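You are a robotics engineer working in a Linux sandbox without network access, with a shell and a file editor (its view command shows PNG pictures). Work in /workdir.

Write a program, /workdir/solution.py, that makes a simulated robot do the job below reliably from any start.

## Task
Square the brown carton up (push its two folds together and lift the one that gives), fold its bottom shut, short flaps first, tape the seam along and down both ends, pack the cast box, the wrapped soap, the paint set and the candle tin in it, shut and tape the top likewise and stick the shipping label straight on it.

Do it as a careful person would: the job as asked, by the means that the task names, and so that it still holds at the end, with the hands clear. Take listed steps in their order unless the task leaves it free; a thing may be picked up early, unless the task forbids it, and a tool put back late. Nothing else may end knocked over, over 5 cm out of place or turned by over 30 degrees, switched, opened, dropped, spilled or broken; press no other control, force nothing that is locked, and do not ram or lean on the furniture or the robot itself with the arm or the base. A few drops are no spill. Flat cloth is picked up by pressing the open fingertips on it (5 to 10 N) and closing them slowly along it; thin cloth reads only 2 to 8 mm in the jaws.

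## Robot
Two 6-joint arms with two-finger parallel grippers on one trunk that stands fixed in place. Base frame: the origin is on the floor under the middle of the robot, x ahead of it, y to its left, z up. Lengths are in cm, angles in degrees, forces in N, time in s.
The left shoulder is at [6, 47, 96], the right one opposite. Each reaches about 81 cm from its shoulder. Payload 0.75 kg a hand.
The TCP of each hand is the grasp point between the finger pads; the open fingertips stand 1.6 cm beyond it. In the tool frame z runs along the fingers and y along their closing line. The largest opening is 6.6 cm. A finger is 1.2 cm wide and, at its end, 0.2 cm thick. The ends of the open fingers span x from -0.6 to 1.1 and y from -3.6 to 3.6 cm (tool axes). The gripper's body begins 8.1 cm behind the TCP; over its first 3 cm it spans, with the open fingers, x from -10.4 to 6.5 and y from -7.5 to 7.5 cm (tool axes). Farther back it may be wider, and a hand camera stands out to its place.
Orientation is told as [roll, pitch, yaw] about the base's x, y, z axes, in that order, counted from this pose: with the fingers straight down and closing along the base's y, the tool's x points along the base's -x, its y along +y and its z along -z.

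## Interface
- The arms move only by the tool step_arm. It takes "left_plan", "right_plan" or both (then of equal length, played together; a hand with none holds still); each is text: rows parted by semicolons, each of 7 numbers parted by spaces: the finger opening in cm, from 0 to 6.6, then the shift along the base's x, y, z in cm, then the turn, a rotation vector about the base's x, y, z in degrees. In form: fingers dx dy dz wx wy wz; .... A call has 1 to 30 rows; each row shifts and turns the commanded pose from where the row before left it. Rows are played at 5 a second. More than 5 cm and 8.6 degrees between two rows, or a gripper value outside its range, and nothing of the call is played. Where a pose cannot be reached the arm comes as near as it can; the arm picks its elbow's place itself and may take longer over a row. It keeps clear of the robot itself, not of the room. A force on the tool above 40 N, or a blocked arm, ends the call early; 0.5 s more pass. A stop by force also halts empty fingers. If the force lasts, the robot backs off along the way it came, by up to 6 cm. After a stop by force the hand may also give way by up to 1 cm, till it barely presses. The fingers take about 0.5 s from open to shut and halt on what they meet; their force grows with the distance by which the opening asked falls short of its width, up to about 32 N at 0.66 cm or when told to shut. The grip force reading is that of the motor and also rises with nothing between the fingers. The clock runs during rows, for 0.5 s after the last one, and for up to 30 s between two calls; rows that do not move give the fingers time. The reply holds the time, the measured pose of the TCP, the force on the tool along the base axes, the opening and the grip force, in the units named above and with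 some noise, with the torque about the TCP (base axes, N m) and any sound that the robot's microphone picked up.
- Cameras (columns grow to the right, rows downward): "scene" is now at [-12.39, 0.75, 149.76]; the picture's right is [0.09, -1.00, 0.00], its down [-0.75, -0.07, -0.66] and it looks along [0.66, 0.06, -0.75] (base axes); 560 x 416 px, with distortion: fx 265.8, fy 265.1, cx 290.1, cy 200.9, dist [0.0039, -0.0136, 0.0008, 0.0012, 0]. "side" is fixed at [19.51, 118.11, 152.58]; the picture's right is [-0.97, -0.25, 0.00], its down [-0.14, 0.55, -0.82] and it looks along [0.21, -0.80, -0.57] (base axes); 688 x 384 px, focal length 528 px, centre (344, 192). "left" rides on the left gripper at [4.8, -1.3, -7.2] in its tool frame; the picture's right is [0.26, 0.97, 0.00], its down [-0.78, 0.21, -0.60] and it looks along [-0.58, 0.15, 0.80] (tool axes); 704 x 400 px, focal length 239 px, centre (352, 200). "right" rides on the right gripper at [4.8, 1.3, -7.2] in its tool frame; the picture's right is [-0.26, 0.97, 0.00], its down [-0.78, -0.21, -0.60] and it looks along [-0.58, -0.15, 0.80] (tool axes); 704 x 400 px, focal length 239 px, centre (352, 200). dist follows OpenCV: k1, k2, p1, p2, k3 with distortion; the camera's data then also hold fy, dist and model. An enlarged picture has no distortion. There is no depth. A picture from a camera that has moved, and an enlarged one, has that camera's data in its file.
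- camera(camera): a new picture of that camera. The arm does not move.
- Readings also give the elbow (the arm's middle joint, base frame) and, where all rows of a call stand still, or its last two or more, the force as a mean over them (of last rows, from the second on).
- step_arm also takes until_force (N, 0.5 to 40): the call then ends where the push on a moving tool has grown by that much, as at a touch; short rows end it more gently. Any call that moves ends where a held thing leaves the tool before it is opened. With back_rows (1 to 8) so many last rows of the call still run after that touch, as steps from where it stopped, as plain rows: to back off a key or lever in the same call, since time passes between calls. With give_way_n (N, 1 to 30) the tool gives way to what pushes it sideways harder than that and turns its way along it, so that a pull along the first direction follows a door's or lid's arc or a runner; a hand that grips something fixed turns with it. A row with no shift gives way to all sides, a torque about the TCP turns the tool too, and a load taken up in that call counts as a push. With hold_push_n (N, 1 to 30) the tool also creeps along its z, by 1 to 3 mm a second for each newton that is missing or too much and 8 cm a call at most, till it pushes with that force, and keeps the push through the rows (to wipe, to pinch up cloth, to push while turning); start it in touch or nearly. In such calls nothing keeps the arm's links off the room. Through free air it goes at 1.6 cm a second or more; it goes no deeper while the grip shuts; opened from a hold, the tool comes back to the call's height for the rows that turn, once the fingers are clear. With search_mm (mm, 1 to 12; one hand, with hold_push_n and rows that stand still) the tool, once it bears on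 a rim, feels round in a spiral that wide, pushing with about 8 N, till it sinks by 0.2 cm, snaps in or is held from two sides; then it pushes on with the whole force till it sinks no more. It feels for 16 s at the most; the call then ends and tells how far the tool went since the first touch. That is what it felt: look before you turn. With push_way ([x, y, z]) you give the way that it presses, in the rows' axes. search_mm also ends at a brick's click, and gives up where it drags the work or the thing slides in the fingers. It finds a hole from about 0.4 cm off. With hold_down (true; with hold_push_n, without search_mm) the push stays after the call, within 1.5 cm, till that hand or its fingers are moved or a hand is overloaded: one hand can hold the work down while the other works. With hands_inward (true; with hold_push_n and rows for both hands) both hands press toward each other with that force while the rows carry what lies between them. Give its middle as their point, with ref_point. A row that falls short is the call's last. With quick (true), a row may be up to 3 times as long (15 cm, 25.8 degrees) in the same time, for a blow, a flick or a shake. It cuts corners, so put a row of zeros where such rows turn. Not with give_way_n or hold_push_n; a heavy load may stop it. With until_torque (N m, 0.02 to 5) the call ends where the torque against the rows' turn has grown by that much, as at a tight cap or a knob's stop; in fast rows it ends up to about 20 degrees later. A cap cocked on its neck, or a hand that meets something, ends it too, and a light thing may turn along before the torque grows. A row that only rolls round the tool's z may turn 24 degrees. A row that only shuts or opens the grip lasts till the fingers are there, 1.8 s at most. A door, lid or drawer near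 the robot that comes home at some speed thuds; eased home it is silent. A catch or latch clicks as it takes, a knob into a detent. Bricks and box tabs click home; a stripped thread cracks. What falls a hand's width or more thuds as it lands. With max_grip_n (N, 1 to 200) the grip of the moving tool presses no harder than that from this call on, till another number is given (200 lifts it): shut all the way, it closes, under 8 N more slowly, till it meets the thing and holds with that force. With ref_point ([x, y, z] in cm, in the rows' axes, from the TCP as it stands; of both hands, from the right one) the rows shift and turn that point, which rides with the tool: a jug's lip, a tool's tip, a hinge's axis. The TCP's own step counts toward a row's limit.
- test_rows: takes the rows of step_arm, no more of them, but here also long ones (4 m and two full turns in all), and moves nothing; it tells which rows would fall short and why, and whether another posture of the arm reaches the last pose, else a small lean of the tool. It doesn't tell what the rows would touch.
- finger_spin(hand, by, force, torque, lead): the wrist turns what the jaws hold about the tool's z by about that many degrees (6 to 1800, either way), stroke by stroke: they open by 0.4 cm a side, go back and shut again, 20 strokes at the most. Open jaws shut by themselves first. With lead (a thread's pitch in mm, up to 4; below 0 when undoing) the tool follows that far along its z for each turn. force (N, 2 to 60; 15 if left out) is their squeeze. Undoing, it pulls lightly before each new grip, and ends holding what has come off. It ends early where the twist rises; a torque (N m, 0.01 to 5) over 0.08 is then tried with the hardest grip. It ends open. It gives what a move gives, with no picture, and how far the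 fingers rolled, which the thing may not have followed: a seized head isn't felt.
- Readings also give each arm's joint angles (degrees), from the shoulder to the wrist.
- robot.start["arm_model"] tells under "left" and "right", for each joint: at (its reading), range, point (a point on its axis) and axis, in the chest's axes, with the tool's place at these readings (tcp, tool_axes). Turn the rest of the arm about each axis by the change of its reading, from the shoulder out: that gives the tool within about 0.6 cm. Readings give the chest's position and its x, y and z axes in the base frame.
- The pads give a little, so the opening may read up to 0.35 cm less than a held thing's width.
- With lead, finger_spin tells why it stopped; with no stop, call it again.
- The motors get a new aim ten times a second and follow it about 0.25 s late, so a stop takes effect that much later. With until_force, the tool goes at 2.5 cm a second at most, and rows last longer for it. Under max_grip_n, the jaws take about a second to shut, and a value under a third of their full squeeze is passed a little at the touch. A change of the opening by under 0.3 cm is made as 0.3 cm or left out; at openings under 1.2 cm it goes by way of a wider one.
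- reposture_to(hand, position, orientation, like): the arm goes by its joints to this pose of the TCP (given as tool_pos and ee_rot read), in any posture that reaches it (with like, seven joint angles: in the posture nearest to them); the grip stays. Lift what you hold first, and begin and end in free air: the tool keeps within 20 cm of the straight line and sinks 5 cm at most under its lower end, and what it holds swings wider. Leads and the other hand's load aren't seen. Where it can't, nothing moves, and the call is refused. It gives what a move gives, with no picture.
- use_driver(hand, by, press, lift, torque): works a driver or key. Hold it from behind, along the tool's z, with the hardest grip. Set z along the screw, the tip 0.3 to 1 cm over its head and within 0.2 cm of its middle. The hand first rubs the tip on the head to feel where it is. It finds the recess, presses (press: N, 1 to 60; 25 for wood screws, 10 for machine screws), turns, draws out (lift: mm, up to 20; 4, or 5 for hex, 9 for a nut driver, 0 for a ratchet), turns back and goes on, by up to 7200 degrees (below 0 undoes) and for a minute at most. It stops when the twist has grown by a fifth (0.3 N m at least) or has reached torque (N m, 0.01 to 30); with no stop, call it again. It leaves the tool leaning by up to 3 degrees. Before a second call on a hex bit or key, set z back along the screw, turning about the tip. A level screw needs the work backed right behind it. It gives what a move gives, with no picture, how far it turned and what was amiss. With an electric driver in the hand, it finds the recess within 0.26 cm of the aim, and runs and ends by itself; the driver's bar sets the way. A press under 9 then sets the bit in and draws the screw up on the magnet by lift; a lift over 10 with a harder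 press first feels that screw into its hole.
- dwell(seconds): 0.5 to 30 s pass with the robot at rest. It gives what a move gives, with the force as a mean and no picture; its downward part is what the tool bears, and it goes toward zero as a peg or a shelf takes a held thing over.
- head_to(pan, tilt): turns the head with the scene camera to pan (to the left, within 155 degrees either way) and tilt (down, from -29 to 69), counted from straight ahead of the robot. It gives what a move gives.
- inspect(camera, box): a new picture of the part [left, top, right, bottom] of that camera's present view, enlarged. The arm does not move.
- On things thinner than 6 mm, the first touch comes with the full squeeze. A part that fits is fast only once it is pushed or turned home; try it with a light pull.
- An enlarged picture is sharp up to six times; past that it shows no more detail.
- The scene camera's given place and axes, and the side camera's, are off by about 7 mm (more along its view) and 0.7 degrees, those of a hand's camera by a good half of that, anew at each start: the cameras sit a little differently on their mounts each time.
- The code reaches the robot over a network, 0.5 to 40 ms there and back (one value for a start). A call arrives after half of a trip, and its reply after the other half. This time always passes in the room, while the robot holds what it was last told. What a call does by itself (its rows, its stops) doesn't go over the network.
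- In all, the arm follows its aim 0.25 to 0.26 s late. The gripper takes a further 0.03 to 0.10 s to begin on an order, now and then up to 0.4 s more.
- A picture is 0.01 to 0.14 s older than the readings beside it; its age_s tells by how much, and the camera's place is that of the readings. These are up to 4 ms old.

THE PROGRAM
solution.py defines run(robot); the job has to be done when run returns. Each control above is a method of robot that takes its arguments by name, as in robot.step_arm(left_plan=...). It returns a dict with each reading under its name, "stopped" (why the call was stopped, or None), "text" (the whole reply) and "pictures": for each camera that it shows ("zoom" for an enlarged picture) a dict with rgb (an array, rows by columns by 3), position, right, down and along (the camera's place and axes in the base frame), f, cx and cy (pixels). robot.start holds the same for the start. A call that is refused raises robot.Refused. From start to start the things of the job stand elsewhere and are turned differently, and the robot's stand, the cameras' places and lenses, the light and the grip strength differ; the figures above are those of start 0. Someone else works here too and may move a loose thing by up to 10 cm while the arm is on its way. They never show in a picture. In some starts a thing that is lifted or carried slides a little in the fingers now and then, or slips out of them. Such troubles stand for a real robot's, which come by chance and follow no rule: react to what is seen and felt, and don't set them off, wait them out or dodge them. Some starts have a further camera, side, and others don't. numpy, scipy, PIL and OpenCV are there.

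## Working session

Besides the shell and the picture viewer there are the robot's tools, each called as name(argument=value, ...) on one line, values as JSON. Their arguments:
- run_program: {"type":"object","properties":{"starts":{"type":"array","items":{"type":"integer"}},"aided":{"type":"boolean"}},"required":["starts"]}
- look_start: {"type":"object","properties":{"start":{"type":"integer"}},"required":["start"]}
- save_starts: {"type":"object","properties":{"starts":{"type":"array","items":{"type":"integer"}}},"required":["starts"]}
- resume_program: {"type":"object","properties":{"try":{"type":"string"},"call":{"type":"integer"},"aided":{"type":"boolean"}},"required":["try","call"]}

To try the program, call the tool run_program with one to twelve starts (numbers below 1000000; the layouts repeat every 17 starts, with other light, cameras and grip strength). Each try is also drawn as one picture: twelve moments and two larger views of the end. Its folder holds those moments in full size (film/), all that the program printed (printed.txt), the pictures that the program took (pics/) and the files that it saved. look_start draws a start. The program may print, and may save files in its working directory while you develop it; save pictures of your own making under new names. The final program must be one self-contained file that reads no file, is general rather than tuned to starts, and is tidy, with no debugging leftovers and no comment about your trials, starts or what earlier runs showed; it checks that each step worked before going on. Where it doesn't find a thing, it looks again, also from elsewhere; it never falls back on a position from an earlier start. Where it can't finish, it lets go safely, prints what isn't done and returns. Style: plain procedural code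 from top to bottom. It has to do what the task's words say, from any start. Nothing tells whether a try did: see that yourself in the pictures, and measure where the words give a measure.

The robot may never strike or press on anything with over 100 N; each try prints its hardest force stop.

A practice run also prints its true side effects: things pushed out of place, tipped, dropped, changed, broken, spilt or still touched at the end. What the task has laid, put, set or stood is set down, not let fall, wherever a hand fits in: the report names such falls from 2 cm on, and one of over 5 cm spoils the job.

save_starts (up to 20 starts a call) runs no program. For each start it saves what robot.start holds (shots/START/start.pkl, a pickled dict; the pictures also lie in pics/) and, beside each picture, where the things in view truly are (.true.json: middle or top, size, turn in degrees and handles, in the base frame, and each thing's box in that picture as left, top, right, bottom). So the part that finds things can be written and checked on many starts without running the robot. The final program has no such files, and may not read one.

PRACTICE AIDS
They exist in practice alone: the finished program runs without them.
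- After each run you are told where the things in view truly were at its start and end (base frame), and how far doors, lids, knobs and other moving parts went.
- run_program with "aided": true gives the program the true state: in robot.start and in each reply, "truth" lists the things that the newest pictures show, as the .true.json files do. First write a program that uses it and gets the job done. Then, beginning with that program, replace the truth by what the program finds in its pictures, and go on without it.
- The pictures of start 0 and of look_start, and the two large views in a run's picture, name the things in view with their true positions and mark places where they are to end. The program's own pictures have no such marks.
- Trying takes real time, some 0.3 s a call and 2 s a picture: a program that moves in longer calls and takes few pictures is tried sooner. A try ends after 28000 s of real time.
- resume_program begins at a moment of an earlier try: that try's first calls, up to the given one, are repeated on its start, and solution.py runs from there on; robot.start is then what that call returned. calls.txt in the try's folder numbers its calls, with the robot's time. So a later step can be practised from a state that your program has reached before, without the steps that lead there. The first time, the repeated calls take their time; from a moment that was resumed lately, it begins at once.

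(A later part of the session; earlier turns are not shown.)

run_program(starts=[343,350,408,409,410,412,413,415,417,419,422,424], aided=true)

```text
start 343: the program ran to its end; ended at 501 s after 221 calls; force stops 1, the hardest at 40 N; side effects: none; picture: runs/095_start343/film.png
truly, at the start (base frame, cm): brown carton middle [39.5, -15.3, 74.2], turned -64.0 degrees; cast box middle [30.8, 26.5, 75.5], turned 46.0 degrees; brown carton inside top [35.7, -17.2, 81.8], turned -64.0 degrees; wrapped soap middle [28.6, 10.8, 75.3], turned -73.0 degrees; paint set middle [23.4, -33.4, 75.6], turned -103.0 degrees; candle tin middle [41.3, 27.5, 75.8], turned -148.0 degrees; shipping label middle [40.7, 11.0, 81.5], turned -126.0 degrees; label feeder middle [42.8, 9.5, 77.7], turned -126.0 degrees; brown carton left bottom flap middle [30.5, -15.7, 74.8], turned to 0.0 degrees (shut 90.0, open 0.0); brown carton front bottom flap middle [31.7, -19.1, 74.2], turned to 0.0 degrees (shut 90.0, open 0.0); brown carton left wall middle [37.9, -12.2, 74.8], turned to 2.0 degrees (shut 90.0, open 0.0); brown carton left top flap middle [45.4, -8.6, 74.8], turned to 0.0 degrees (shut 90.0, open 0.0); brown carton back bottom flap middle [38.2, -32.6, 75.1], turned to 0.0 degrees (shut 90.0, open 0.0); brown carton back wall middle [46.0, -28.8, 75.1], turned to 178.0 degrees (shut 90.0, open 0.0); brown carton front top flap middle [47.2, -11.6, 74.2], turned to 0.0 degrees (shut 90.0, open 0.0); brown carton right bottom flap middle [40.1, -35.6, 74.4], turned to -0.0 degrees (shut 90.0, open 0.0)
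truly, at the end (base frame, cm): brown carton middle [31.0, -22.5, 76.2], turned -92.0 degrees; cast box middle [30.8, 26.5, 75.5], turned 46.0 degrees; brown carton inside top [28.2, -22.4, 84.5], turned -92.0 degrees; wrapped soap middle [28.6, 10.8, 75.3], turned -73.0 degrees; paint set middle [22.3, -33.0, 75.6], turned -93.0 degrees; candle tin middle [41.3, 27.5, 75.8], turned -148.0 degrees; shipping label middle [40.7, 11.0, 81.5], turned -126.0 degrees; brown carton right bottom flap middle [22.5, -40.6, 79.1], turned to 0.5 degrees (shut 90.0, open 0.0); brown carton back bottom flap middle [22.6, -37.0, 80.9], turned to 0.1 degrees (shut 90.0, open 0.0); brown carton right wall middle [30.6, -40.9, 77.6], turned to 11.0 degrees (shut 90.0, open 0.0); brown carton back wall middle [31.1, -37.2, 79.4], turned to 169.0 degrees (shut 90.0, open 0.0); brown carton right top flap middle [38.7, -41.1, 76.2], turned to 1.1 degrees (shut 90.0, open 0.0); brown carton back top flap middle [39.6, -37.5, 77.8], turned to -0.5 degrees (shut 90.0, open 0.0); red tape gun middle [46.1, -58.9, 76.9], turned 21.0 degrees; brown carton front bottom flap middle [22.5, -22.2, 77.8], turned to 0.8 degrees (shut 90.0, open 0.0)
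truly, parts that move: brown carton left bottom flap turns from 90 (shut) to 0 (open) degrees: 0 at the start, -0.4 to 0 on the way, -0.2 at the end; brown carton front bottom flap turns from 90 (shut) to 0 (open) degrees: 0 at the start, 0 to 1.5 on the way, 0.8 at the end; brown carton left wall turns from 90 (shut) to 0 (open) degrees: 2 at the start, 2 to 53.3 on the way, 11 at the end; brown carton left top flap turns from 90 (shut) to 0 (open) degrees: 0 at the start, -1.1 to 2.6 on the way, -1 at the end; brown carton back bottom flap turns from 90 (shut) to 0 (open) degrees: 0 at the start, 0 to 0.1 on the way, 0.1 at the end; brown carton back wall turns from 90 (shut) to 0 (open) degrees: 178 at the start, 126.7 to 178 on the way, 169 at the end; brown carton front top flap turns from 90 (shut) to 0 (open) degrees: 0 at the start, -0.2 to 2.3 on the way, 1.9 at the end; brown carton right bottom flap turns from 90 (shut) to 0 (open) degrees: -0 at the start, -0 to 0.7 on the way, 0.5 at the end

start 350: the program ran to its end; ended at 1351 s after 607 calls; force stops 0; side effects: none; picture: runs/095_start350/film.png
truly, at the start (base frame, cm): cast box middle [30.4, 16.9, 75.5], turned -149.0 degrees; brown carton inside top [25.1, -18.1, 81.8], turned -68.0 degrees; wrapped soap middle [34.8, 6.1, 75.3], turned 45.0 degrees; paint set middle [22.0, -46.4, 75.6], turned -85.0 degrees; candle tin middle [38.5, 31.1, 75.8], turned 73.0 degrees; shipping label middle [49.3, 10.4, 81.5], turned -72.0 degrees; label feeder middle [51.8, 11.2, 77.7], turned -72.0 degrees; brown carton left top flap middle [35.3, -10.1, 74.8], turned to 0.0 degrees (shut 90.0, open 0.0); brown carton front top flap middle [37.0, -13.2, 74.2], turned to 0.0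 degrees (shut 90.0, open 0.0); brown carton left wall middle [27.7, -13.3, 74.8], turned to 2.0 degrees (shut 90.0, open 0.0); brown carton back wall middle [34.7, -30.4, 75.1], turned to 178.0 degrees (shut 90.0, open 0.0); brown carton back top flap middle [42.7, -27.1, 75.1], turned to 0.0 degrees (shut 90.0, open 0.0); brown carton back bottom flap middle [26.7, -33.6, 75.1], turned to 0.0 degrees (shut 90.0, open 0.0); brown carton left bottom flap middle [20.0, -16.4, 74.8], turned to 0.0 degrees (shut 90.0, open 0.0); brown carton front bottom flap middle [21.0, -19.8, 74.2], turned to 0.0 degrees (shut 90.0, open 0.0); leaflet middle [69.1, -23.7, 87.3], turned -94.0 degrees
truly, at the end (base frame, cm): brown carton middle [32.1, -23.4, 79.0], turned 160.0 degrees; cast box middle [36.5, -18.8, 76.1], turned -108.0 degrees; brown carton inside top [34.7, -16.2, 74.8], turned 160.0 degrees; wrapped soap middle [29.8, -17.1, 76.0], turned -109.0 degrees; paint set middle [35.4, -17.8, 79.1], turned 67.0 degrees; candle tin middle [33.6, -11.1, 76.4], turned -33.0 degrees; shipping label middle [49.3, 10.4, 81.5], turned -72.0 degrees; red tape gun middle [45.4, -58.1, 76.9], turned 16.0 degrees; brown carton front top flap middle [33.4, -19.8, 83.8], turned to 90.5 degrees (shut 90.0, open 0.0)
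truly, parts that move: brown carton left top flap turns from 90 (shut) to 0 (open) degrees: 0 at the start, -1.6 to 166.3 on the way, 98.9 at the end; brown carton front top flap turns from 90 (shut) to 0 (open) degrees: 0 at the start, -0.7 to 90.7 on the way, 90.5 at the end; brown carton left wall turns from 90 (shut) to 0 (open) degrees: 2 at the start, 2 to 135 on the way, 88.1 at the end; brown carton back wall turns from 90 (shut) to 0 (open) degrees: 178 at the start, 45 to 178 on the way, 91.9 at the end; brown carton back top flap turns from 90 (shut) to 0 (open) degrees: 0 at the start, -117.7 to 90.5 on the way, 90.3 at the end; brown carton back bottom flap turns from 90 (shut) to 0 (open) degrees: 0 at the start, -5.6 to 90.6 on the way, 90 at the end; brown carton left bottom flap turns from 90 (shut) to 0 (open) degrees: 0 at the start, -1.8 to 169.2 on the way, 89.7 at the end; brown carton front bottom flap turns from 90 (shut) to 0 (open) degrees: 0 at the start, -1.4 to 90.9 on the way, 90 at the end

start 408: the program ran to its end; ended at 899 s after 400 calls; force stops 0; side effects: none; picture: runs/095_start408/film.png
truly, at the start (base frame, cm): brown carton middle [42.9, 10.0, 74.2], turned -78.0 degrees; cast box middle [39.6, 32.8, 75.5], turned -108.0 degrees; brown carton inside top [38.8, 9.1, 81.8], turned -78.0 degrees; wrapped soap middle [47.6, 32.6, 75.3], turned -90.0 degrees; paint set middle [39.3, -26.5, 75.6], turned -86.0 degrees; candle tin middle [38.5, 43.7, 75.8], turned -109.0 degrees; shipping label middle [62.8, 43.6, 81.5], turned -102.0 degrees; brown carton back bottom flap middle [37.5, -6.5, 75.1], turned to 0.0 degrees (shut 90.0, open 0.0); brown carton front bottom flap middle [34.4, 8.2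, 74.2], turned to 0.0 degrees (shut 90.0, open 0.0); brown carton left bottom flap middle [34.1, 11.7, 74.8], turned to 0.0 degrees (shut 90.0, open 0.0); brown carton back wall middle [45.9, -4.7, 75.1], turned to 178.0 degrees (shut 90.0, open 0.0); brown carton left wall middle [42.2, 13.4, 74.8], turned to 2.0 degrees (shut 90.0, open 0.0); brown carton back top flap middle [54.4, -3.0, 75.1], turned to 0.0 degrees (shut 90.0, open 0.0); brown carton front top flap middle [51.3, 11.7, 74.2], turned to 0.0 degrees (shut 90.0, open 0.0); brown carton left top flap middle [50.3, 15.1, 74.8], turned to 0.0 degrees (shut 90.0, open 0.0); label feeder middle [65.3, 43.1, 77.7], turned -102.0 degrees
truly, at the end (base frame, cm): brown carton middle [39.1, -12.4, 79.0], turned 157.0 degrees; cast box middle [43.4, -8.3, 76.1], turned 68.0 degrees; brown carton inside top [42.2, -5.4, 74.8], turned 157.0 degrees; wrapped soap middle [36.8, -6.3, 76.0], turned 66.0 degrees; paint set middle [42.9, -7.1, 79.1], turned 65.0 degrees; candle tin middle [41.3, -0.4, 76.4], turned 112.0 degrees; shipping label middle [44.1, -2.7, 84.0], turned -113.0 degrees; candle jar middle [51.0, -75.5, 77.0], turned -90.0 degrees
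truly, parts that move: brown carton back bottom flap turns from 90 (shut) to 0 (open) degrees: 0 at the start, -1.5 to 90.6 on the way, 90 at the end; brown carton front bottom flap turns from 90 (shut) to 0 (open) degrees: 0 at the start, -1.2 to 90.8 on the way, 90 at the end; brown carton left bottom flap turns from 90 (shut) to 0 (open) degrees: 0 at the start, -1.5 to 169.5 on the way, 89.7 at the end; brown carton back wall turns from 90 (shut) to 0 (open) degrees: 178 at the start, 45 to 178 on the way, 92.6 at the end; brown carton left wall turns from 90 (shut) to 0 (open) degrees: 2 at the start, 2 to 135 on the way, 87.4 at the end; brown carton back top flap turns from 90 (shut) to 0 (open) degrees: 0 at the start, -113.1 to 90.4 on the way, 90.3 at the end; brown carton front top flap turns from 90 (shut) to 0 (open) degrees: 0 at the start, -3 to 90.5 on the way, 90.3 at the end; brown carton left top flap turns from 90 (shut) to 0 (open) degrees: 0 at the start, -1.5 to 168.9 on the way, 98.5 at the end

start 409: the program ran to its end; ended at 697 s after 253 calls; force stops 1, the hardest at 51 N; side effects: none; picture: runs/095_start409/film.png
truly, at the start (base frame, cm): brown carton middle [32.7, -12.4, 74.2], turned -61.0 degrees; cast box middle [27.0, 10.8, 75.5], turned -88.0 degrees; brown carton inside top [29.1, -14.4, 81.8], turned -61.0 degrees; wrapped soap middle [37.3, 16.9, 75.3], turned 11.0 degrees; paint set middle [26.4, -44.4, 75.6], turned -85.0 degrees; candle tin middle [26.5, 32.8, 75.8], turned 105.0 degrees; shipping label middle [53.3, 16.7, 81.5], turned -76.0 degrees; brown carton back wall middle [40.0, -25.5, 75.1], turned to 178.0 degrees (shut 90.0, open 0.0); brown carton back bottom flap middle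 [32.5, -29.7, 75.1], turned to 0.0 degrees (shut 90.0, open 0.0); brown carton back top flap middle [47.6, -21.3, 75.1], turned to 0.0 degrees (shut 90.0, open 0.0); brown carton front bottom flap middle [25.2, -16.6, 74.2], turned to 0.0 degrees (shut 90.0, open 0.0); brown carton left wall middle [31.0, -9.3, 74.8], turned to 2.0 degrees (shut 90.0, open 0.0); brown carton left bottom flap middle [23.8, -13.3, 74.8], turned to 0.0 degrees (shut 90.0, open 0.0); brown carton left top flap middle [38.2, -5.3, 74.8], turned to 0.0 degrees (shut 90.0, open 0.0); brown carton front top flap middle [40.3, -8.2, 74.2], turned to 0.0 degrees (shut 90.0, open 0.0); label feeder middle [55.8, 17.3, 77.7], turned -76.0 degrees
truly, at the end (base frame, cm): brown carton middle [41.7, -3.3, 86.4], turned -13.0 degrees; cast box middle [27.0, 10.8, 75.5], turned -88.0 degrees; brown carton inside top [43.4, 4.2, 90.6], turned -13.0 degrees; wrapped soap middle [37.3, 17.8, 75.3], turned 3.0 degrees; paint set middle [26.4, -44.4, 75.6], turned -85.0 degrees; candle tin middle [26.5, 32.8, 75.8], turned 105.0 degrees; shipping label middle [53.3, 16.7, 81.5], turned -76.0 degrees; red tape gun middle [48.2, -49.1, 76.9], turned 18.0 degrees; brown carton back bottom flap middle [45.1, 11.7, 95.0], turned to -0.1 degrees (shut 90.0, open 0.0); brown carton back wall middle [45.1, 11.7, 86.4], turned to 90.2 degrees (shut 90.0, open 0.0); ball of twine middle [79.0, -64.0, 77.5], turned -90.0 degrees
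truly, parts that move: brown carton back wall turns from 90 (shut) to 0 (open) degrees: 178 at the start, 45 to 178 on the way, 90.2 at the end; brown carton back bottom flap turns from 90 (shut) to 0 (open) degrees: 0 at the start, -0.1 to 0 on the way, -0.1 at the end; brown carton back top flap turns from 90 (shut) to 0 (open) degrees: 0 at the start, -0.2 to 1.2 on the way, 1.2 at the end; brown carton front bottom flap turns from 90 (shut) to 0 (open) degrees: 0 at the start, -0.2 to 3.9 on the way, 0.8 at the end; brown carton left wall turns from 90 (shut) to 0 (open) degrees: 2 at the start, 2 to 135 on the way, 89.8 at the end; brown carton left bottom flap turns from 90 (shut) to 0 (open) degrees: 0 at the start, -1.1 to 167.4 on the way, 97.4 at the end; brown carton left top flap turns from 90 (shut) to 0 (open) degrees: 0 at the start, 0 to 0 on the way, 0 at the end; brown carton front top flap turns from 90 (shut) to 0 (open) degrees: 0 at the start, -1 to 0.1 on the way, 0 at the end

start 410: the program ran to its end; ended at 863 s after 410 calls; force stops 0; side effects: none; picture: runs/095_start410/film.png
truly, at the start (base frame, cm): brown carton middle [36.4, 4.0, 74.2], turned -102.0 degrees; cast box middle [34.3, 25.6, 75.5], turned 50.0 degrees; brown carton inside top [32.3, 4.9, 81.8], turned -102.0 degrees; wrapped soap middle [29.3, 37.9, 75.3], turned -9.0 degrees; paint set middle [22.9, -32.3, 75.6], turned -76.0 degrees; candle tin middle [47.3, 42.6, 75.8], turned 169.0 degrees; shipping label middle [51.3, 21.5, 81.5], turned -95.0 degrees; brown carton back bottom flap middle [24.8, -8.9, 75.1], turned to 0.0 degrees (shut 90.0, open 0.0); brown carton back wall middle [33.2, -10.7, 75.1], turned to 178.0 degrees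 (shut 90.0, open 0.0); brown carton front bottom flap middle [28.0, 5.8, 74.2], turned to 0.0 degrees (shut 90.0, open 0.0); brown carton left bottom flap middle [29.1, 9.1, 74.8], turned to 0.0 degrees (shut 90.0, open 0.0); brown carton left wall middle [37.2, 7.4, 74.8], turned to 2.0 degrees (shut 90.0, open 0.0); label feeder middle [53.9, 21.3, 77.7], turned -95.0 degrees; brown carton right wall middle [32.5, -14.1, 74.4], turned to 2.0 degrees (shut 90.0, open 0.0); brown carton back top flap middle [41.7, -12.5, 75.1], turned to 0.0 degrees (shut 90.0, open 0.0); brown carton front top flap middle [44.8, 2.1, 74.2], turned to 0.0 degrees (shut 90.0, open 0.0)
truly, at the end (base frame, cm): brown carton middle [36.1, -13.8, 79.0], turned 164.0 degrees; cast box middle [40.1, -9.3, 76.1], turned -106.0 degrees; brown carton inside top [38.2, -6.4, 74.8], turned 164.0 degrees; wrapped soap middle [33.2, -7.4, 76.0], turned 74.0 degrees; paint set middle [38.8, -8.1, 79.1], turned 73.0 degrees; candle tin middle [36.6, -1.2, 76.5], turned 34.0 degrees; shipping label middle [38.8, -3.4, 84.0], turned -105.0 degrees; red tape gun middle [42.7, -40.5, 76.9], turned 44.0 degrees; candle jar middle [36.0, -85.5, 77.0], turned -90.0 degrees
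truly, parts that move: brown carton back bottom flap turns from 90 (shut) to 0 (open) degrees: 0 at the start, 0 to 90.6 on the way, 90 at the end; brown carton back wall turns from 90 (shut) to 0 (open) degrees: 178 at the start, 45 to 178 on the way, 91.6 at the end; brown carton front bottom flap turns from 90 (shut) to 0 (open) degrees: 0 at the start, 0 to 91 on the way, 90 at the end; brown carton left bottom flap turns from 90 (shut) to 0 (open) degrees: 0 at the start, -1.8 to 169.8 on the way, 89.7 at the end; brown carton left wall turns from 90 (shut) to 0 (open) degrees: 2 at the start, 2 to 135 on the way, 88.4 at the end; brown carton right wall turns from 90 (shut) to 0 (open) degrees: 2 at the start, 2 to 135 on the way, 88.4 at the end; brown carton back top flap turns from 90 (shut) to 0 (open) degrees: 0 at the start, -118.6 to 90.5 on the way, 90.4 at the end; brown carton front top flap turns from 90 (shut) to 0 (open) degrees: 0 at the start, -1.4 to 90.8 on the way, 90.5 at the end

start 412: the program ran to its end; ended at 911 s after 445 calls; force stops 0; side effects: none; picture: runs/095_start412/film.png
truly, at the start (base frame, cm): brown carton middle [40.8, 7.9, 74.2], turned -90.0 degrees; cast box middle [24.0, 23.3, 75.5], turned 106.0 degrees; brown carton inside top [36.6, 7.9, 81.8], turned -90.0 degrees; wrapped soap middle [35.8, 27.4, 75.3], turned 7.0 degrees; paint set middle [23.6, -24.6, 75.6], turned -79.0 degrees; candle tin middle [38.9, 36.7, 75.8], turned 101.0 degrees; shipping label middle [52.5, 25.0, 81.5], turned -91.0 degrees; brown carton back bottom flap middle [32.2, -7.1, 75.1], turned to 0.0 degrees (shut 90.0, open 0.0); brown carton back wall middle [40.9, -7.0, 75.1], turned to 178.0 degrees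 (shut 90.0, open 0.0); label feeder middle [55.1, 25.0, 77.7], turned -91.0 degrees; brown carton back top flap middle [49.5, -7.0, 75.1], turned to 0.0 degrees (shut 90.0, open 0.0); brown carton front bottom flap middle [32.1, 7.9, 74.2], turned to 0.0 degrees (shut 90.0, open 0.0); brown carton left bottom flap middle [32.5, 11.4, 74.8], turned to 0.0 degrees (shut 90.0, open 0.0); brown carton left wall middle [40.7, 11.5, 74.8], turned to 2.0 degrees (shut 90.0, open 0.0); brown carton front top flap middle [49.4, 8.0, 74.2], turned to 0.0 degrees (shut 90.0, open 0.0); brown carton left top flap middle [49.0, 11.5, 74.8], turned to 0.0 degrees (shut 90.0, open 0.0)
truly, at the end (base frame, cm): brown carton middle [36.6, -14.1, 79.0], turned 161.0 degrees; cast box middle [41.5, -10.0, 76.2], turned 66.0 degrees; brown carton inside top [39.1, -6.9, 74.8], turned 161.0 degrees; wrapped soap middle [34.5, -8.3, 76.0], turned -108.0 degrees; paint set middle [40.2, -8.2, 79.4], turned 65.0 degrees; candle tin middle [38.4, -2.0, 76.4], turned -6.0 degrees; shipping label middle [40.0, -3.7, 84.0], turned -109.0 degrees; candle jar middle [36.0, -80.5, 77.0], turned -90.0 degrees; red tape gun middle [43.2, -32.3, 76.9], turned 36.0 degrees; candle jar middle [45.5, -80.5, 77.0], turned -90.0 degrees
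truly, parts that move: brown carton back bottom flap turns from 90 (shut) to 0 (open) degrees: 0 at the start, 0 to 90.8 on the way, 90 at the end; brown carton back wall turns from 90 (shut) to 0 (open) degrees: 178 at the start, 45 to 178 on the way, 89.3 at the end; brown carton back top flap turns from 90 (shut) to 0 (open) degrees: 0 at the start, -121.1 to 90.6 on the way, 90.2 at the end; brown carton front bottom flap turns from 90 (shut) to 0 (open) degrees: 0 at the start, 0 to 91.2 on the way, 90 at the end; brown carton left bottom flap turns from 90 (shut) to 0 (open) degrees: 0 at the start, -0.9 to 168.6 on the way, 89.7 at the end; brown carton left wall turns from 90 (shut) to 0 (open) degrees: 2 at the start, 2 to 135 on the way, 90.7 at the end; brown carton front top flap turns from 90 (shut) to 0 (open) degrees: 0 at the start, -1.1 to 90.8 on the way, 90.3 at the end; brown carton left top flap turns from 90 (shut) to 0 (open) degrees: 0 at the start, -1.5 to 137.8 on the way, 90 at the end

start 413: the program ran to its end; ended at 953 s after 476 calls; force stops 0; side effects: none; picture: runs/095_start413/film.png
truly, at the start (base frame, cm): brown carton middle [35.5, -2.5, 74.2], turned -90.0 degrees; cast box middle [25.5, 17.5, 75.5], turned -88.0 degrees; brown carton inside top [31.3, -2.5, 81.8], turned -90.0 degrees; wrapped soap middle [36.0, 25.9, 75.3], turned 129.0 degrees; paint set middle [24.5, -37.0, 75.6], turned -88.0 degrees; candle tin middle [30.4, 36.7, 75.8], turned 179.0 degrees; shipping label middle [47.5, 23.0, 81.5], turned -90.0 degrees; label feeder middle [50.1, 23.0, 77.7], turned -90.0 degrees; brown carton back wall middle [35.5, -17.5, 75.1], turned to 178.0 degrees (shut 90.0, open 0.0);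 brown carton back bottom flap middle [26.9, -17.5, 75.1], turned to 0.0 degrees (shut 90.0, open 0.0); brown carton left wall middle [35.5, 1.0, 74.8], turned to 2.0 degrees (shut 90.0, open 0.0); brown carton front bottom flap middle [26.9, -2.5, 74.2], turned to 0.0 degrees (shut 90.0, open 0.0); brown carton left bottom flap middle [27.3, 1.0, 74.8], turned to 0.0 degrees (shut 90.0, open 0.0); brown carton back top flap middle [44.1, -17.5, 75.1], turned to 0.0 degrees (shut 90.0, open 0.0); brown carton front top flap middle [44.1, -2.5, 74.2], turned to 0.0 degrees (shut 90.0, open 0.0); brown carton left top flap middle [43.7, 1.0, 74.8], turned to 0.0 degrees (shut 90.0, open 0.0)
truly, at the end (base frame, cm): brown carton middle [34.4, -13.9, 79.0], turned 161.0 degrees; cast box middle [38.8, -9.4, 76.1], turned -110.0 degrees; brown carton inside top [36.9, -6.7, 74.8], turned 161.0 degrees; wrapped soap middle [31.7, -8.0, 76.0], turned 71.0 degrees; paint set middle [37.7, -8.6, 79.1], turned -108.0 degrees; candle tin middle [35.7, -1.7, 76.5], turned 71.0 degrees; shipping label middle [37.7, -3.9, 84.0], turned -109.0 degrees; red tape gun middle [43.4, -45.2, 76.9], turned 33.0 degrees
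truly, parts that move: brown carton back wall turns from 90 (shut) to 0 (open) degrees: 178 at the start, 45 to 178 on the way, 90.6 at the end; brown carton back bottom flap turns from 90 (shut) to 0 (open) degrees: 0 at the start, 0 to 90.8 on the way, 90 at the end; brown carton left wall turns from 90 (shut) to 0 (open) degrees: 2 at the start, 2 to 135 on the way, 89.4 at the end; brown carton front bottom flap turns from 90 (shut) to 0 (open) degrees: 0 at the start, 0 to 91 on the way, 90 at the end; brown carton left bottom flap turns from 90 (shut) to 0 (open) degrees: 0 at the start, -1.4 to 166.3 on the way, 89.7 at the end; brown carton back top flap turns from 90 (shut) to 0 (open) degrees: 0 at the start, -118.8 to 90.7 on the way, 90.3 at the end; brown carton front top flap turns from 90 (shut) to 0 (open) degrees: 0 at the start, -1 to 90.8 on the way, 90.3 at the end; brown carton left top flap turns from 90 (shut) to 0 (open) degrees: 0 at the start, -1.5 to 167 on the way, 97.6 at the end

start 415: the program ran to its end; ended at 1316 s after 604 calls; force stops 0; side effects: none; picture: runs/095_start415/film.png
truly, at the start (base frame, cm): brown carton middle [31.8, -5.5, 74.2], turned -94.0 degrees; cast box middle [25.9, 20.0, 75.5], turned -113.0 degrees; brown carton inside top [27.6, -5.2, 81.8], turned -94.0 degrees; wrapped soap middle [37.6, 21.9, 75.3], turned 90.0 degrees; paint set middle [29.0, -36.6, 75.6], turned -65.0 degrees; candle tin middle [28.1, 34.4, 75.8], turned 0.0 degrees; shipping label middle [51.4, 22.2, 81.5], turned -62.0 degrees; brown carton back wall middle [30.8, -20.4, 75.1], turned to 178.0 degrees (shut 90.0, open 0.0); brown carton left wall middle [32.0, -2.0, 74.8], turned to 2.0 degrees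 (shut 90.0, open 0.0); brown carton back top flap middle [39.4, -21.0, 75.1], turned to 0.0 degrees (shut 90.0, open 0.0); brown carton front top flap middle [40.4, -6.0, 74.2], turned to 0.0 degrees (shut 90.0, open 0.0); brown carton left top flap middle [40.3, -2.5, 74.8], turned to 0.0 degrees (shut 90.0, open 0.0); brown carton back bottom flap middle [22.2, -19.9, 75.1], turned to 0.0 degrees (shut 90.0, open 0.0); brown carton right wall middle [30.6, -24.0, 74.4], turned to 2.0 degrees (shut 90.0, open 0.0); brown carton front bottom flap middle [23.2, -4.9, 74.2], turned to 0.0 degrees (shut 90.0, open 0.0); brown carton left bottom flap middle [23.8, -1.4, 74.8], turned to 0.0 degrees (shut 90.0, open 0.0)
truly, at the end (base frame, cm): brown carton middle [35.9, -17.6, 79.0], turned 163.0 degrees; cast box middle [40.3, -13.2, 76.1], turned -108.0 degrees; brown carton inside top [38.1, -10.3, 74.8], turned 163.0 degrees; wrapped soap middle [33.5, -11.8, 76.0], turned 74.0 degrees; paint set middle [39.2, -11.9, 79.1], turned -110.0 degrees; candle tin middle [37.1, -5.2, 76.4], turned -167.0 degrees; shipping label middle [38.8, -7.0, 84.0], turned -107.0 degrees; red tape gun middle [53.6, -46.5, 76.9], turned 15.0 degrees
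truly, parts that move: brown carton back wall turns from 90 (shut) to 0 (open) degrees: 178 at the start, 45 to 178 on the way, 89.5 at the end; brown carton left wall turns from 90 (shut) to 0 (open) degrees: 2 at the start, 2 to 135 on the way, 90.5 at the end; brown carton back top flap turns from 90 (shut) to 0 (open) degrees: 0 at the start, -117.7 to 90.8 on the way, 90.2 at the end; brown carton front top flap turns from 90 (shut) to 0 (open) degrees: 0 at the start, -0.8 to 90.7 on the way, 90.2 at the end; brown carton left top flap turns from 90 (shut) to 0 (open) degrees: 0 at the start, -1.5 to 169 on the way, 98.7 at the end; brown carton back bottom flap turns from 90 (shut) to 0 (open) degrees: 0 at the start, 0 to 90.6 on the way, 90 at the end; brown carton right wall turns from 90 (shut) to 0 (open) degrees: 2 at the start, 2 to 135 on the way, 90.5 at the end; brown carton front bottom flap turns from 90 (shut) to 0 (open) degrees: 0 at the start, 0 to 90.9 on the way, 90 at the end

start 417: the program ran to its end; ended at 877 s after 446 calls; force stops 0; side effects: none; picture: runs/095_start417/film.png
truly, at the start (base frame, cm): brown carton middle [32.2, -0.5, 74.2], turned -78.0 degrees; cast box middle [23.1, 18.2, 75.5], turned -88.0 degrees; brown carton inside top [28.1, -1.4, 81.8], turned -78.0 degrees; wrapped soap middle [42.0, 16.7, 75.3], turned 92.0 degrees; paint set middle [23.8, -37.0, 75.6], turned -84.0 degrees; candle tin middle [28.8, 30.3, 75.8], turned 69.0 degrees; shipping label middle [53.0, 25.3, 81.5], turned -118.0 degrees; brown carton front bottom flap middle [23.8, -2.4, 74.2], turned to 0.0 degrees (shut 90.0, open 0.0); brown carton back bottom flap middle [27.0, -17.0, 75.1], turned to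 0.0 degrees (shut 90.0, open 0.0); brown carton left bottom flap middle [23.4, 1.1, 74.8], turned to 0.0 degrees (shut 90.0, open 0.0); brown carton back wall middle [35.5, -15.1, 75.1], turned to 178.0 degrees (shut 90.0, open 0.0); brown carton left wall middle [31.5, 2.9, 74.8], turned to 2.0 degrees (shut 90.0, open 0.0); brown carton front top flap middle [40.7, 1.4, 74.2], turned to 0.0 degrees (shut 90.0, open 0.0); brown carton back top flap middle [43.9, -13.3, 75.1], turned to 0.0 degrees (shut 90.0, open 0.0); brown carton left top flap middle [39.5, 4.7, 74.8], turned to 0.0 degrees (shut 90.0, open 0.0); label feeder middle [55.3, 24.1, 77.7], turned -118.0 degrees
truly, at the end (base frame, cm): brown carton middle [37.8, -14.5, 79.0], turned 163.0 degrees; cast box middle [42.1, -9.5, 76.1], turned -107.0 degrees; brown carton inside top [40.0, -7.2, 74.8], turned 163.0 degrees; wrapped soap middle [35.1, -8.9, 76.0], turned 75.0 degrees; paint set middle [41.1, -9.0, 79.1], turned -107.0 degrees; candle tin middle [38.9, -2.1, 76.4], turned -35.0 degrees; shipping label middle [40.7, -3.3, 84.0], turned -106.0 degrees; red tape gun middle [45.1, -48.6, 76.9], turned 34.0 degrees
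truly, parts that move: brown carton front bottom flap turns from 90 (shut) to 0 (open) degrees: 0 at the start, 0 to 90.9 on the way, 90 at the end; brown carton back bottom flap turns from 90 (shut) to 0 (open) degrees: 0 at the start, -0.9 to 90.8 on the way, 90 at the end; brown carton left bottom flap turns from 90 (shut) to 0 (open) degrees: 0 at the start, -1.4 to 167.1 on the way, 89.7 at the end; brown carton back wall turns from 90 (shut) to 0 (open) degrees: 178 at the start, 45 to 178 on the way, 90.2 at the end; brown carton left wall turns from 90 (shut) to 0 (open) degrees: 2 at the start, 2 to 135 on the way, 89.8 at the end; brown carton front top flap turns from 90 (shut) to 0 (open) degrees: 0 at the start, -1.1 to 90.8 on the way, 90.2 at the end; brown carton back top flap turns from 90 (shut) to 0 (open) degrees: 0 at the start, -115.6 to 90.8 on the way, 90.3 at the end; brown carton left top flap turns from 90 (shut) to 0 (open) degrees: 0 at the start, -1.5 to 168.1 on the way, 98 at the end

start 419: the program ran to its end; ended at 1007 s after 499 calls; force stops 1, the hardest at 40 N; side effects: none; picture: runs/095_start419/film.png
truly, at the start (base frame, cm): brown carton middle [36.7, 6.3, 74.2], turned -86.0 degrees; cast box middle [25.5, 25.1, 75.5], turned -113.0 degrees; brown carton inside top [32.5, 6.0, 81.8], turned -86.0 degrees; wrapped soap middle [35.7, 46.4, 75.3], turned -97.0 degrees; paint set middle [23.5, -31.2, 75.6], turned -77.0 degrees; candle tin middle [42.9, 34.3, 75.8], turned 36.0 degrees; shipping label middle [55.2, 29.6, 81.5], turned -72.0 degrees; brown carton front bottom flap middle [28.1, 5.6, 74.2], turned to 0.0 degrees (shut 90.0, open 0.0); brown carton left bottom flap middle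 [28.2, 9.2, 74.8], turned to 0.0 degrees (shut 90.0, open 0.0); brown carton back bottom flap middle [29.2, -9.3, 75.1], turned to 0.0 degrees (shut 90.0, open 0.0); brown carton left wall middle [36.4, 9.8, 74.8], turned to 2.0 degrees (shut 90.0, open 0.0); brown carton back wall middle [37.8, -8.6, 75.1], turned to 178.0 degrees (shut 90.0, open 0.0); brown carton front top flap middle [45.3, 7.0, 74.2], turned to 0.0 degrees (shut 90.0, open 0.0); brown carton left top flap middle [44.6, 10.5, 74.8], turned to 0.0 degrees (shut 90.0, open 0.0); brown carton back top flap middle [46.4, -8.0, 75.1], turned to 0.0 degrees (shut 90.0, open 0.0); label feeder middle [57.6, 30.4, 77.7], turned -72.0 degrees
truly, at the end (base frame, cm): brown carton middle [36.3, -14.6, 79.0], turned 163.0 degrees; cast box middle [40.7, -10.1, 76.1], turned -109.0 degrees; brown carton inside top [38.6, -7.3, 74.8], turned 163.0 degrees; wrapped soap middle [33.7, -8.1, 76.0], turned 73.0 degrees; candle tin middle [37.4, -2.1, 76.4], turned -71.0 degrees; shipping label middle [38.8, -3.9, 84.0], turned -108.0 degrees; candle jar middle [36.0, -80.5, 77.0], turned -90.0 degrees; red tape gun middle [44.1, -37.9, 76.9], turned 24.0 degrees; candle jar middle [45.5, -80.5, 77.0], turned -90.0 degrees
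truly, parts that move: brown carton front bottom flap turns from 90 (shut) to 0 (open) degrees: 0 at the start, 0 to 91.2 on the way, 90 at the end; brown carton left bottom flap turns from 90 (shut) to 0 (open) degrees: 0 at the start, -2.2 to 168.3 on the way, 89.7 at the end; brown carton back bottom flap turns from 90 (shut) to 0 (open) degrees: 0 at the start, -0.7 to 90.9 on the way, 90 at the end; brown carton left wall turns from 90 (shut) to 0 (open) degrees: 2 at the start, 2 to 135 on the way, 89.3 at the end; brown carton back wall turns from 90 (shut) to 0 (open) degrees: 178 at the start, 45 to 178 on the way, 90.7 at the end; brown carton front top flap turns from 90 (shut) to 0 (open) degrees: 0 at the start, -1.4 to 90.8 on the way, 90.3 at the end; brown carton left top flap turns from 90 (shut) to 0 (open) degrees: 0 at the start, -1.6 to 171.7 on the way, 98.7 at the end; brown carton back top flap turns from 90 (shut) to 0 (open) degrees: 0 at the start, -115.4 to 90.7 on the way, 90.3 at the end

start 422: the program ran to its end; ended at 858 s after 420 calls; force stops 0; side effects: none; picture: runs/095_start422/film.png
truly, at the start (base frame, cm): brown carton middle [31.1, 1.4, 74.2], turned -89.0 degrees; cast box middle [39.6, 28.5, 75.5], turned 8.0 degrees; brown carton inside top [26.9, 1.4, 81.8], turned -89.0 degrees; wrapped soap middle [36.6, 18.1, 75.3], turned -6.0 degrees; paint set middle [22.7, -34.1, 75.6], turned -77.0 degrees; candle tin middle [26.5, 24.0, 75.8], turned -77.0 degrees; shipping label middle [52.4, 29.4, 81.5], turned -103.0 degrees; label feeder middle [54.9, 28.8, 77.7], turned -103.0 degrees; brown carton left top flap middle [39.3, 5.0, 74.8], turned to 0.0 degrees (shut 90.0, open 0.0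); brown carton left wall middle [31.0, 4.9, 74.8], turned to 2.0 degrees (shut 90.0, open 0.0); brown carton back wall middle [31.2, -13.6, 75.1], turned to 178.0 degrees (shut 90.0, open 0.0); brown carton back bottom flap middle [22.6, -13.7, 75.1], turned to 0.0 degrees (shut 90.0, open 0.0); brown carton front top flap middle [39.7, 1.5, 74.2], turned to 0.0 degrees (shut 90.0, open 0.0); brown carton right wall middle [31.3, -17.1, 74.4], turned to 2.0 degrees (shut 90.0, open 0.0); brown carton right bottom flap middle [23.0, -17.2, 74.4], turned to -0.0 degrees (shut 90.0, open 0.0); brown carton left bottom flap middle [22.8, 4.8, 74.8], turned to 0.0 degrees (shut 90.0, open 0.0)
truly, at the end (base frame, cm): brown carton middle [36.0, -14.5, 79.0], turned 163.0 degrees; cast box middle [40.1, -9.1, 76.1], turned -107.0 degrees; brown carton inside top [38.2, -7.2, 74.8], turned 163.0 degrees; wrapped soap middle [33.4, -8.0, 76.0], turned 74.0 degrees; paint set middle [39.3, -8.4, 79.4], turned 72.0 degrees; candle tin middle [37.1, -1.9, 76.4], turned 118.0 degrees; shipping label middle [39.2, -3.8, 84.0], turned -107.0 degrees; red tape gun middle [43.9, -43.6, 76.9], turned 31.0 degrees; candle jar middle [36.0, -85.5, 77.0], turned -90.0 degrees
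truly, parts that move: brown carton left top flap turns from 90 (shut) to 0 (open) degrees: 0 at the start, -1.5 to 169 on the way, 98.2 at the end; brown carton left wall turns from 90 (shut) to 0 (open) degrees: 2 at the start, 2 to 135 on the way, 88.7 at the end; brown carton back wall turns from 90 (shut) to 0 (open) degrees: 178 at the start, 45 to 178 on the way, 91.3 at the end; brown carton back bottom flap turns from 90 (shut) to 0 (open) degrees: 0 at the start, -0.4 to 90.8 on the way, 90 at the end; brown carton front top flap turns from 90 (shut) to 0 (open) degrees: 0 at the start, -1.5 to 90.7 on the way, 90.4 at the end; brown carton right wall turns from 90 (shut) to 0 (open) degrees: 2 at the start, 2 to 135 on the way, 88.7 at the end; brown carton right bottom flap turns from 90 (shut) to 0 (open) degrees: -0 at the start, -1.8 to 168.4 on the way, 89.7 at the end; brown carton left bottom flap turns from 90 (shut) to 0 (open) degrees: 0 at the start, -1.1 to 167.6 on the way, 89.7 at the end

start 424: the program ran to its end; ended at 873 s after 399 calls; force stops 0; side effects: none; picture: runs/095_start424/film.png
truly, at the start (base frame, cm): cast box middle [29.8, 22.7, 75.5], turned 0.0 degrees; brown carton inside top [32.1, 0.6, 81.8], turned -64.0 degrees; wrapped soap middle [40.3, 26.5, 75.3], turned -84.0 degrees; paint set middle [26.2, -32.1, 75.6], turned -53.0 degrees; candle tin middle [39.8, 48.3, 75.8], turned -37.0 degrees; shipping label middle [51.2, 25.9, 81.5], turned -107.0 degrees; brown carton left bottom flap middle [26.9, 1.9, 74.8], turned to 0.0 degrees (shut 90.0, open 0.0); brown carton front bottom flap middle [28.1, -1.4, 74.2], turned to 0.0 degrees (shut 90.0, open 0.0); label feeder middle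 [53.7, 25.1, 77.7], turned -107.0 degrees; brown carton left wall middle [34.3, 5.6, 74.8], turned to 2.0 degrees (shut 90.0, open 0.0); brown carton back bottom flap middle [34.8, -14.8, 75.1], turned to 0.0 degrees (shut 90.0, open 0.0); brown carton back wall middle [42.5, -11.0, 75.1], turned to 178.0 degrees (shut 90.0, open 0.0); brown carton left top flap middle [41.7, 9.3, 74.8], turned to 0.0 degrees (shut 90.0, open 0.0); brown carton front top flap middle [43.6, 6.3, 74.2], turned to 0.0 degrees (shut 90.0, open 0.0); brown carton back top flap middle [50.3, -7.1, 75.1], turned to 0.0 degrees (shut 90.0, open 0.0)
truly, at the end (base frame, cm): brown carton middle [36.7, -14.3, 79.0], turned 161.0 degrees; cast box middle [41.3, -9.9, 76.1], turned 69.0 degrees; brown carton inside top [39.2, -7.0, 74.8], turned 161.0 degrees; wrapped soap middle [34.2, -8.0, 76.0], turned -110.0 degrees; paint set middle [40.2, -8.8, 79.1], turned 72.0 degrees; candle tin middle [38.2, -1.9, 76.4], turned -175.0 degrees; shipping label middle [40.4, -3.5, 84.0], turned -109.0 degrees; candle jar middle [36.0, -80.5, 77.0], turned -90.0 degrees; candle jar middle [45.5, -80.5, 77.0], turned -90.0 degrees; red tape gun middle [48.8, -35.4, 76.9], turned 35.0 degrees
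truly, parts that move: brown carton left bottom flap turns from 90 (shut) to 0 (open) degrees: 0 at the start, -2.9 to 172 on the way, 89.7 at the end; brown carton front bottom flap turns from 90 (shut) to 0 (open) degrees: 0 at the start, 0 to 90.9 on the way, 90 at the end; brown carton left wall turns from 90 (shut) to 0 (open) degrees: 2 at the start, 2 to 135 on the way, 89.9 at the end; brown carton back bottom flap turns from 90 (shut) to 0 (open) degrees: 0 at the start, 0 to 90.8 on the way, 90 at the end; brown carton back wall turns from 90 (shut) to 0 (open) degrees: 178 at the start, 45 to 178 on the way, 90.1 at the end; brown carton left top flap turns from 90 (shut) to 0 (open) degrees: 0 at the start, -1.5 to 167.2 on the way, 97.5 at the end; brown carton front top flap turns from 90 (shut) to 0 (open) degrees: 0 at the start, -1.1 to 90.8 on the way, 90.2 at the end; brown carton back top flap turns from 90 (shut) to 0 (open) degrees: 0 at the start, -116.7 to 90.8 on the way, 90.2 at the end
```

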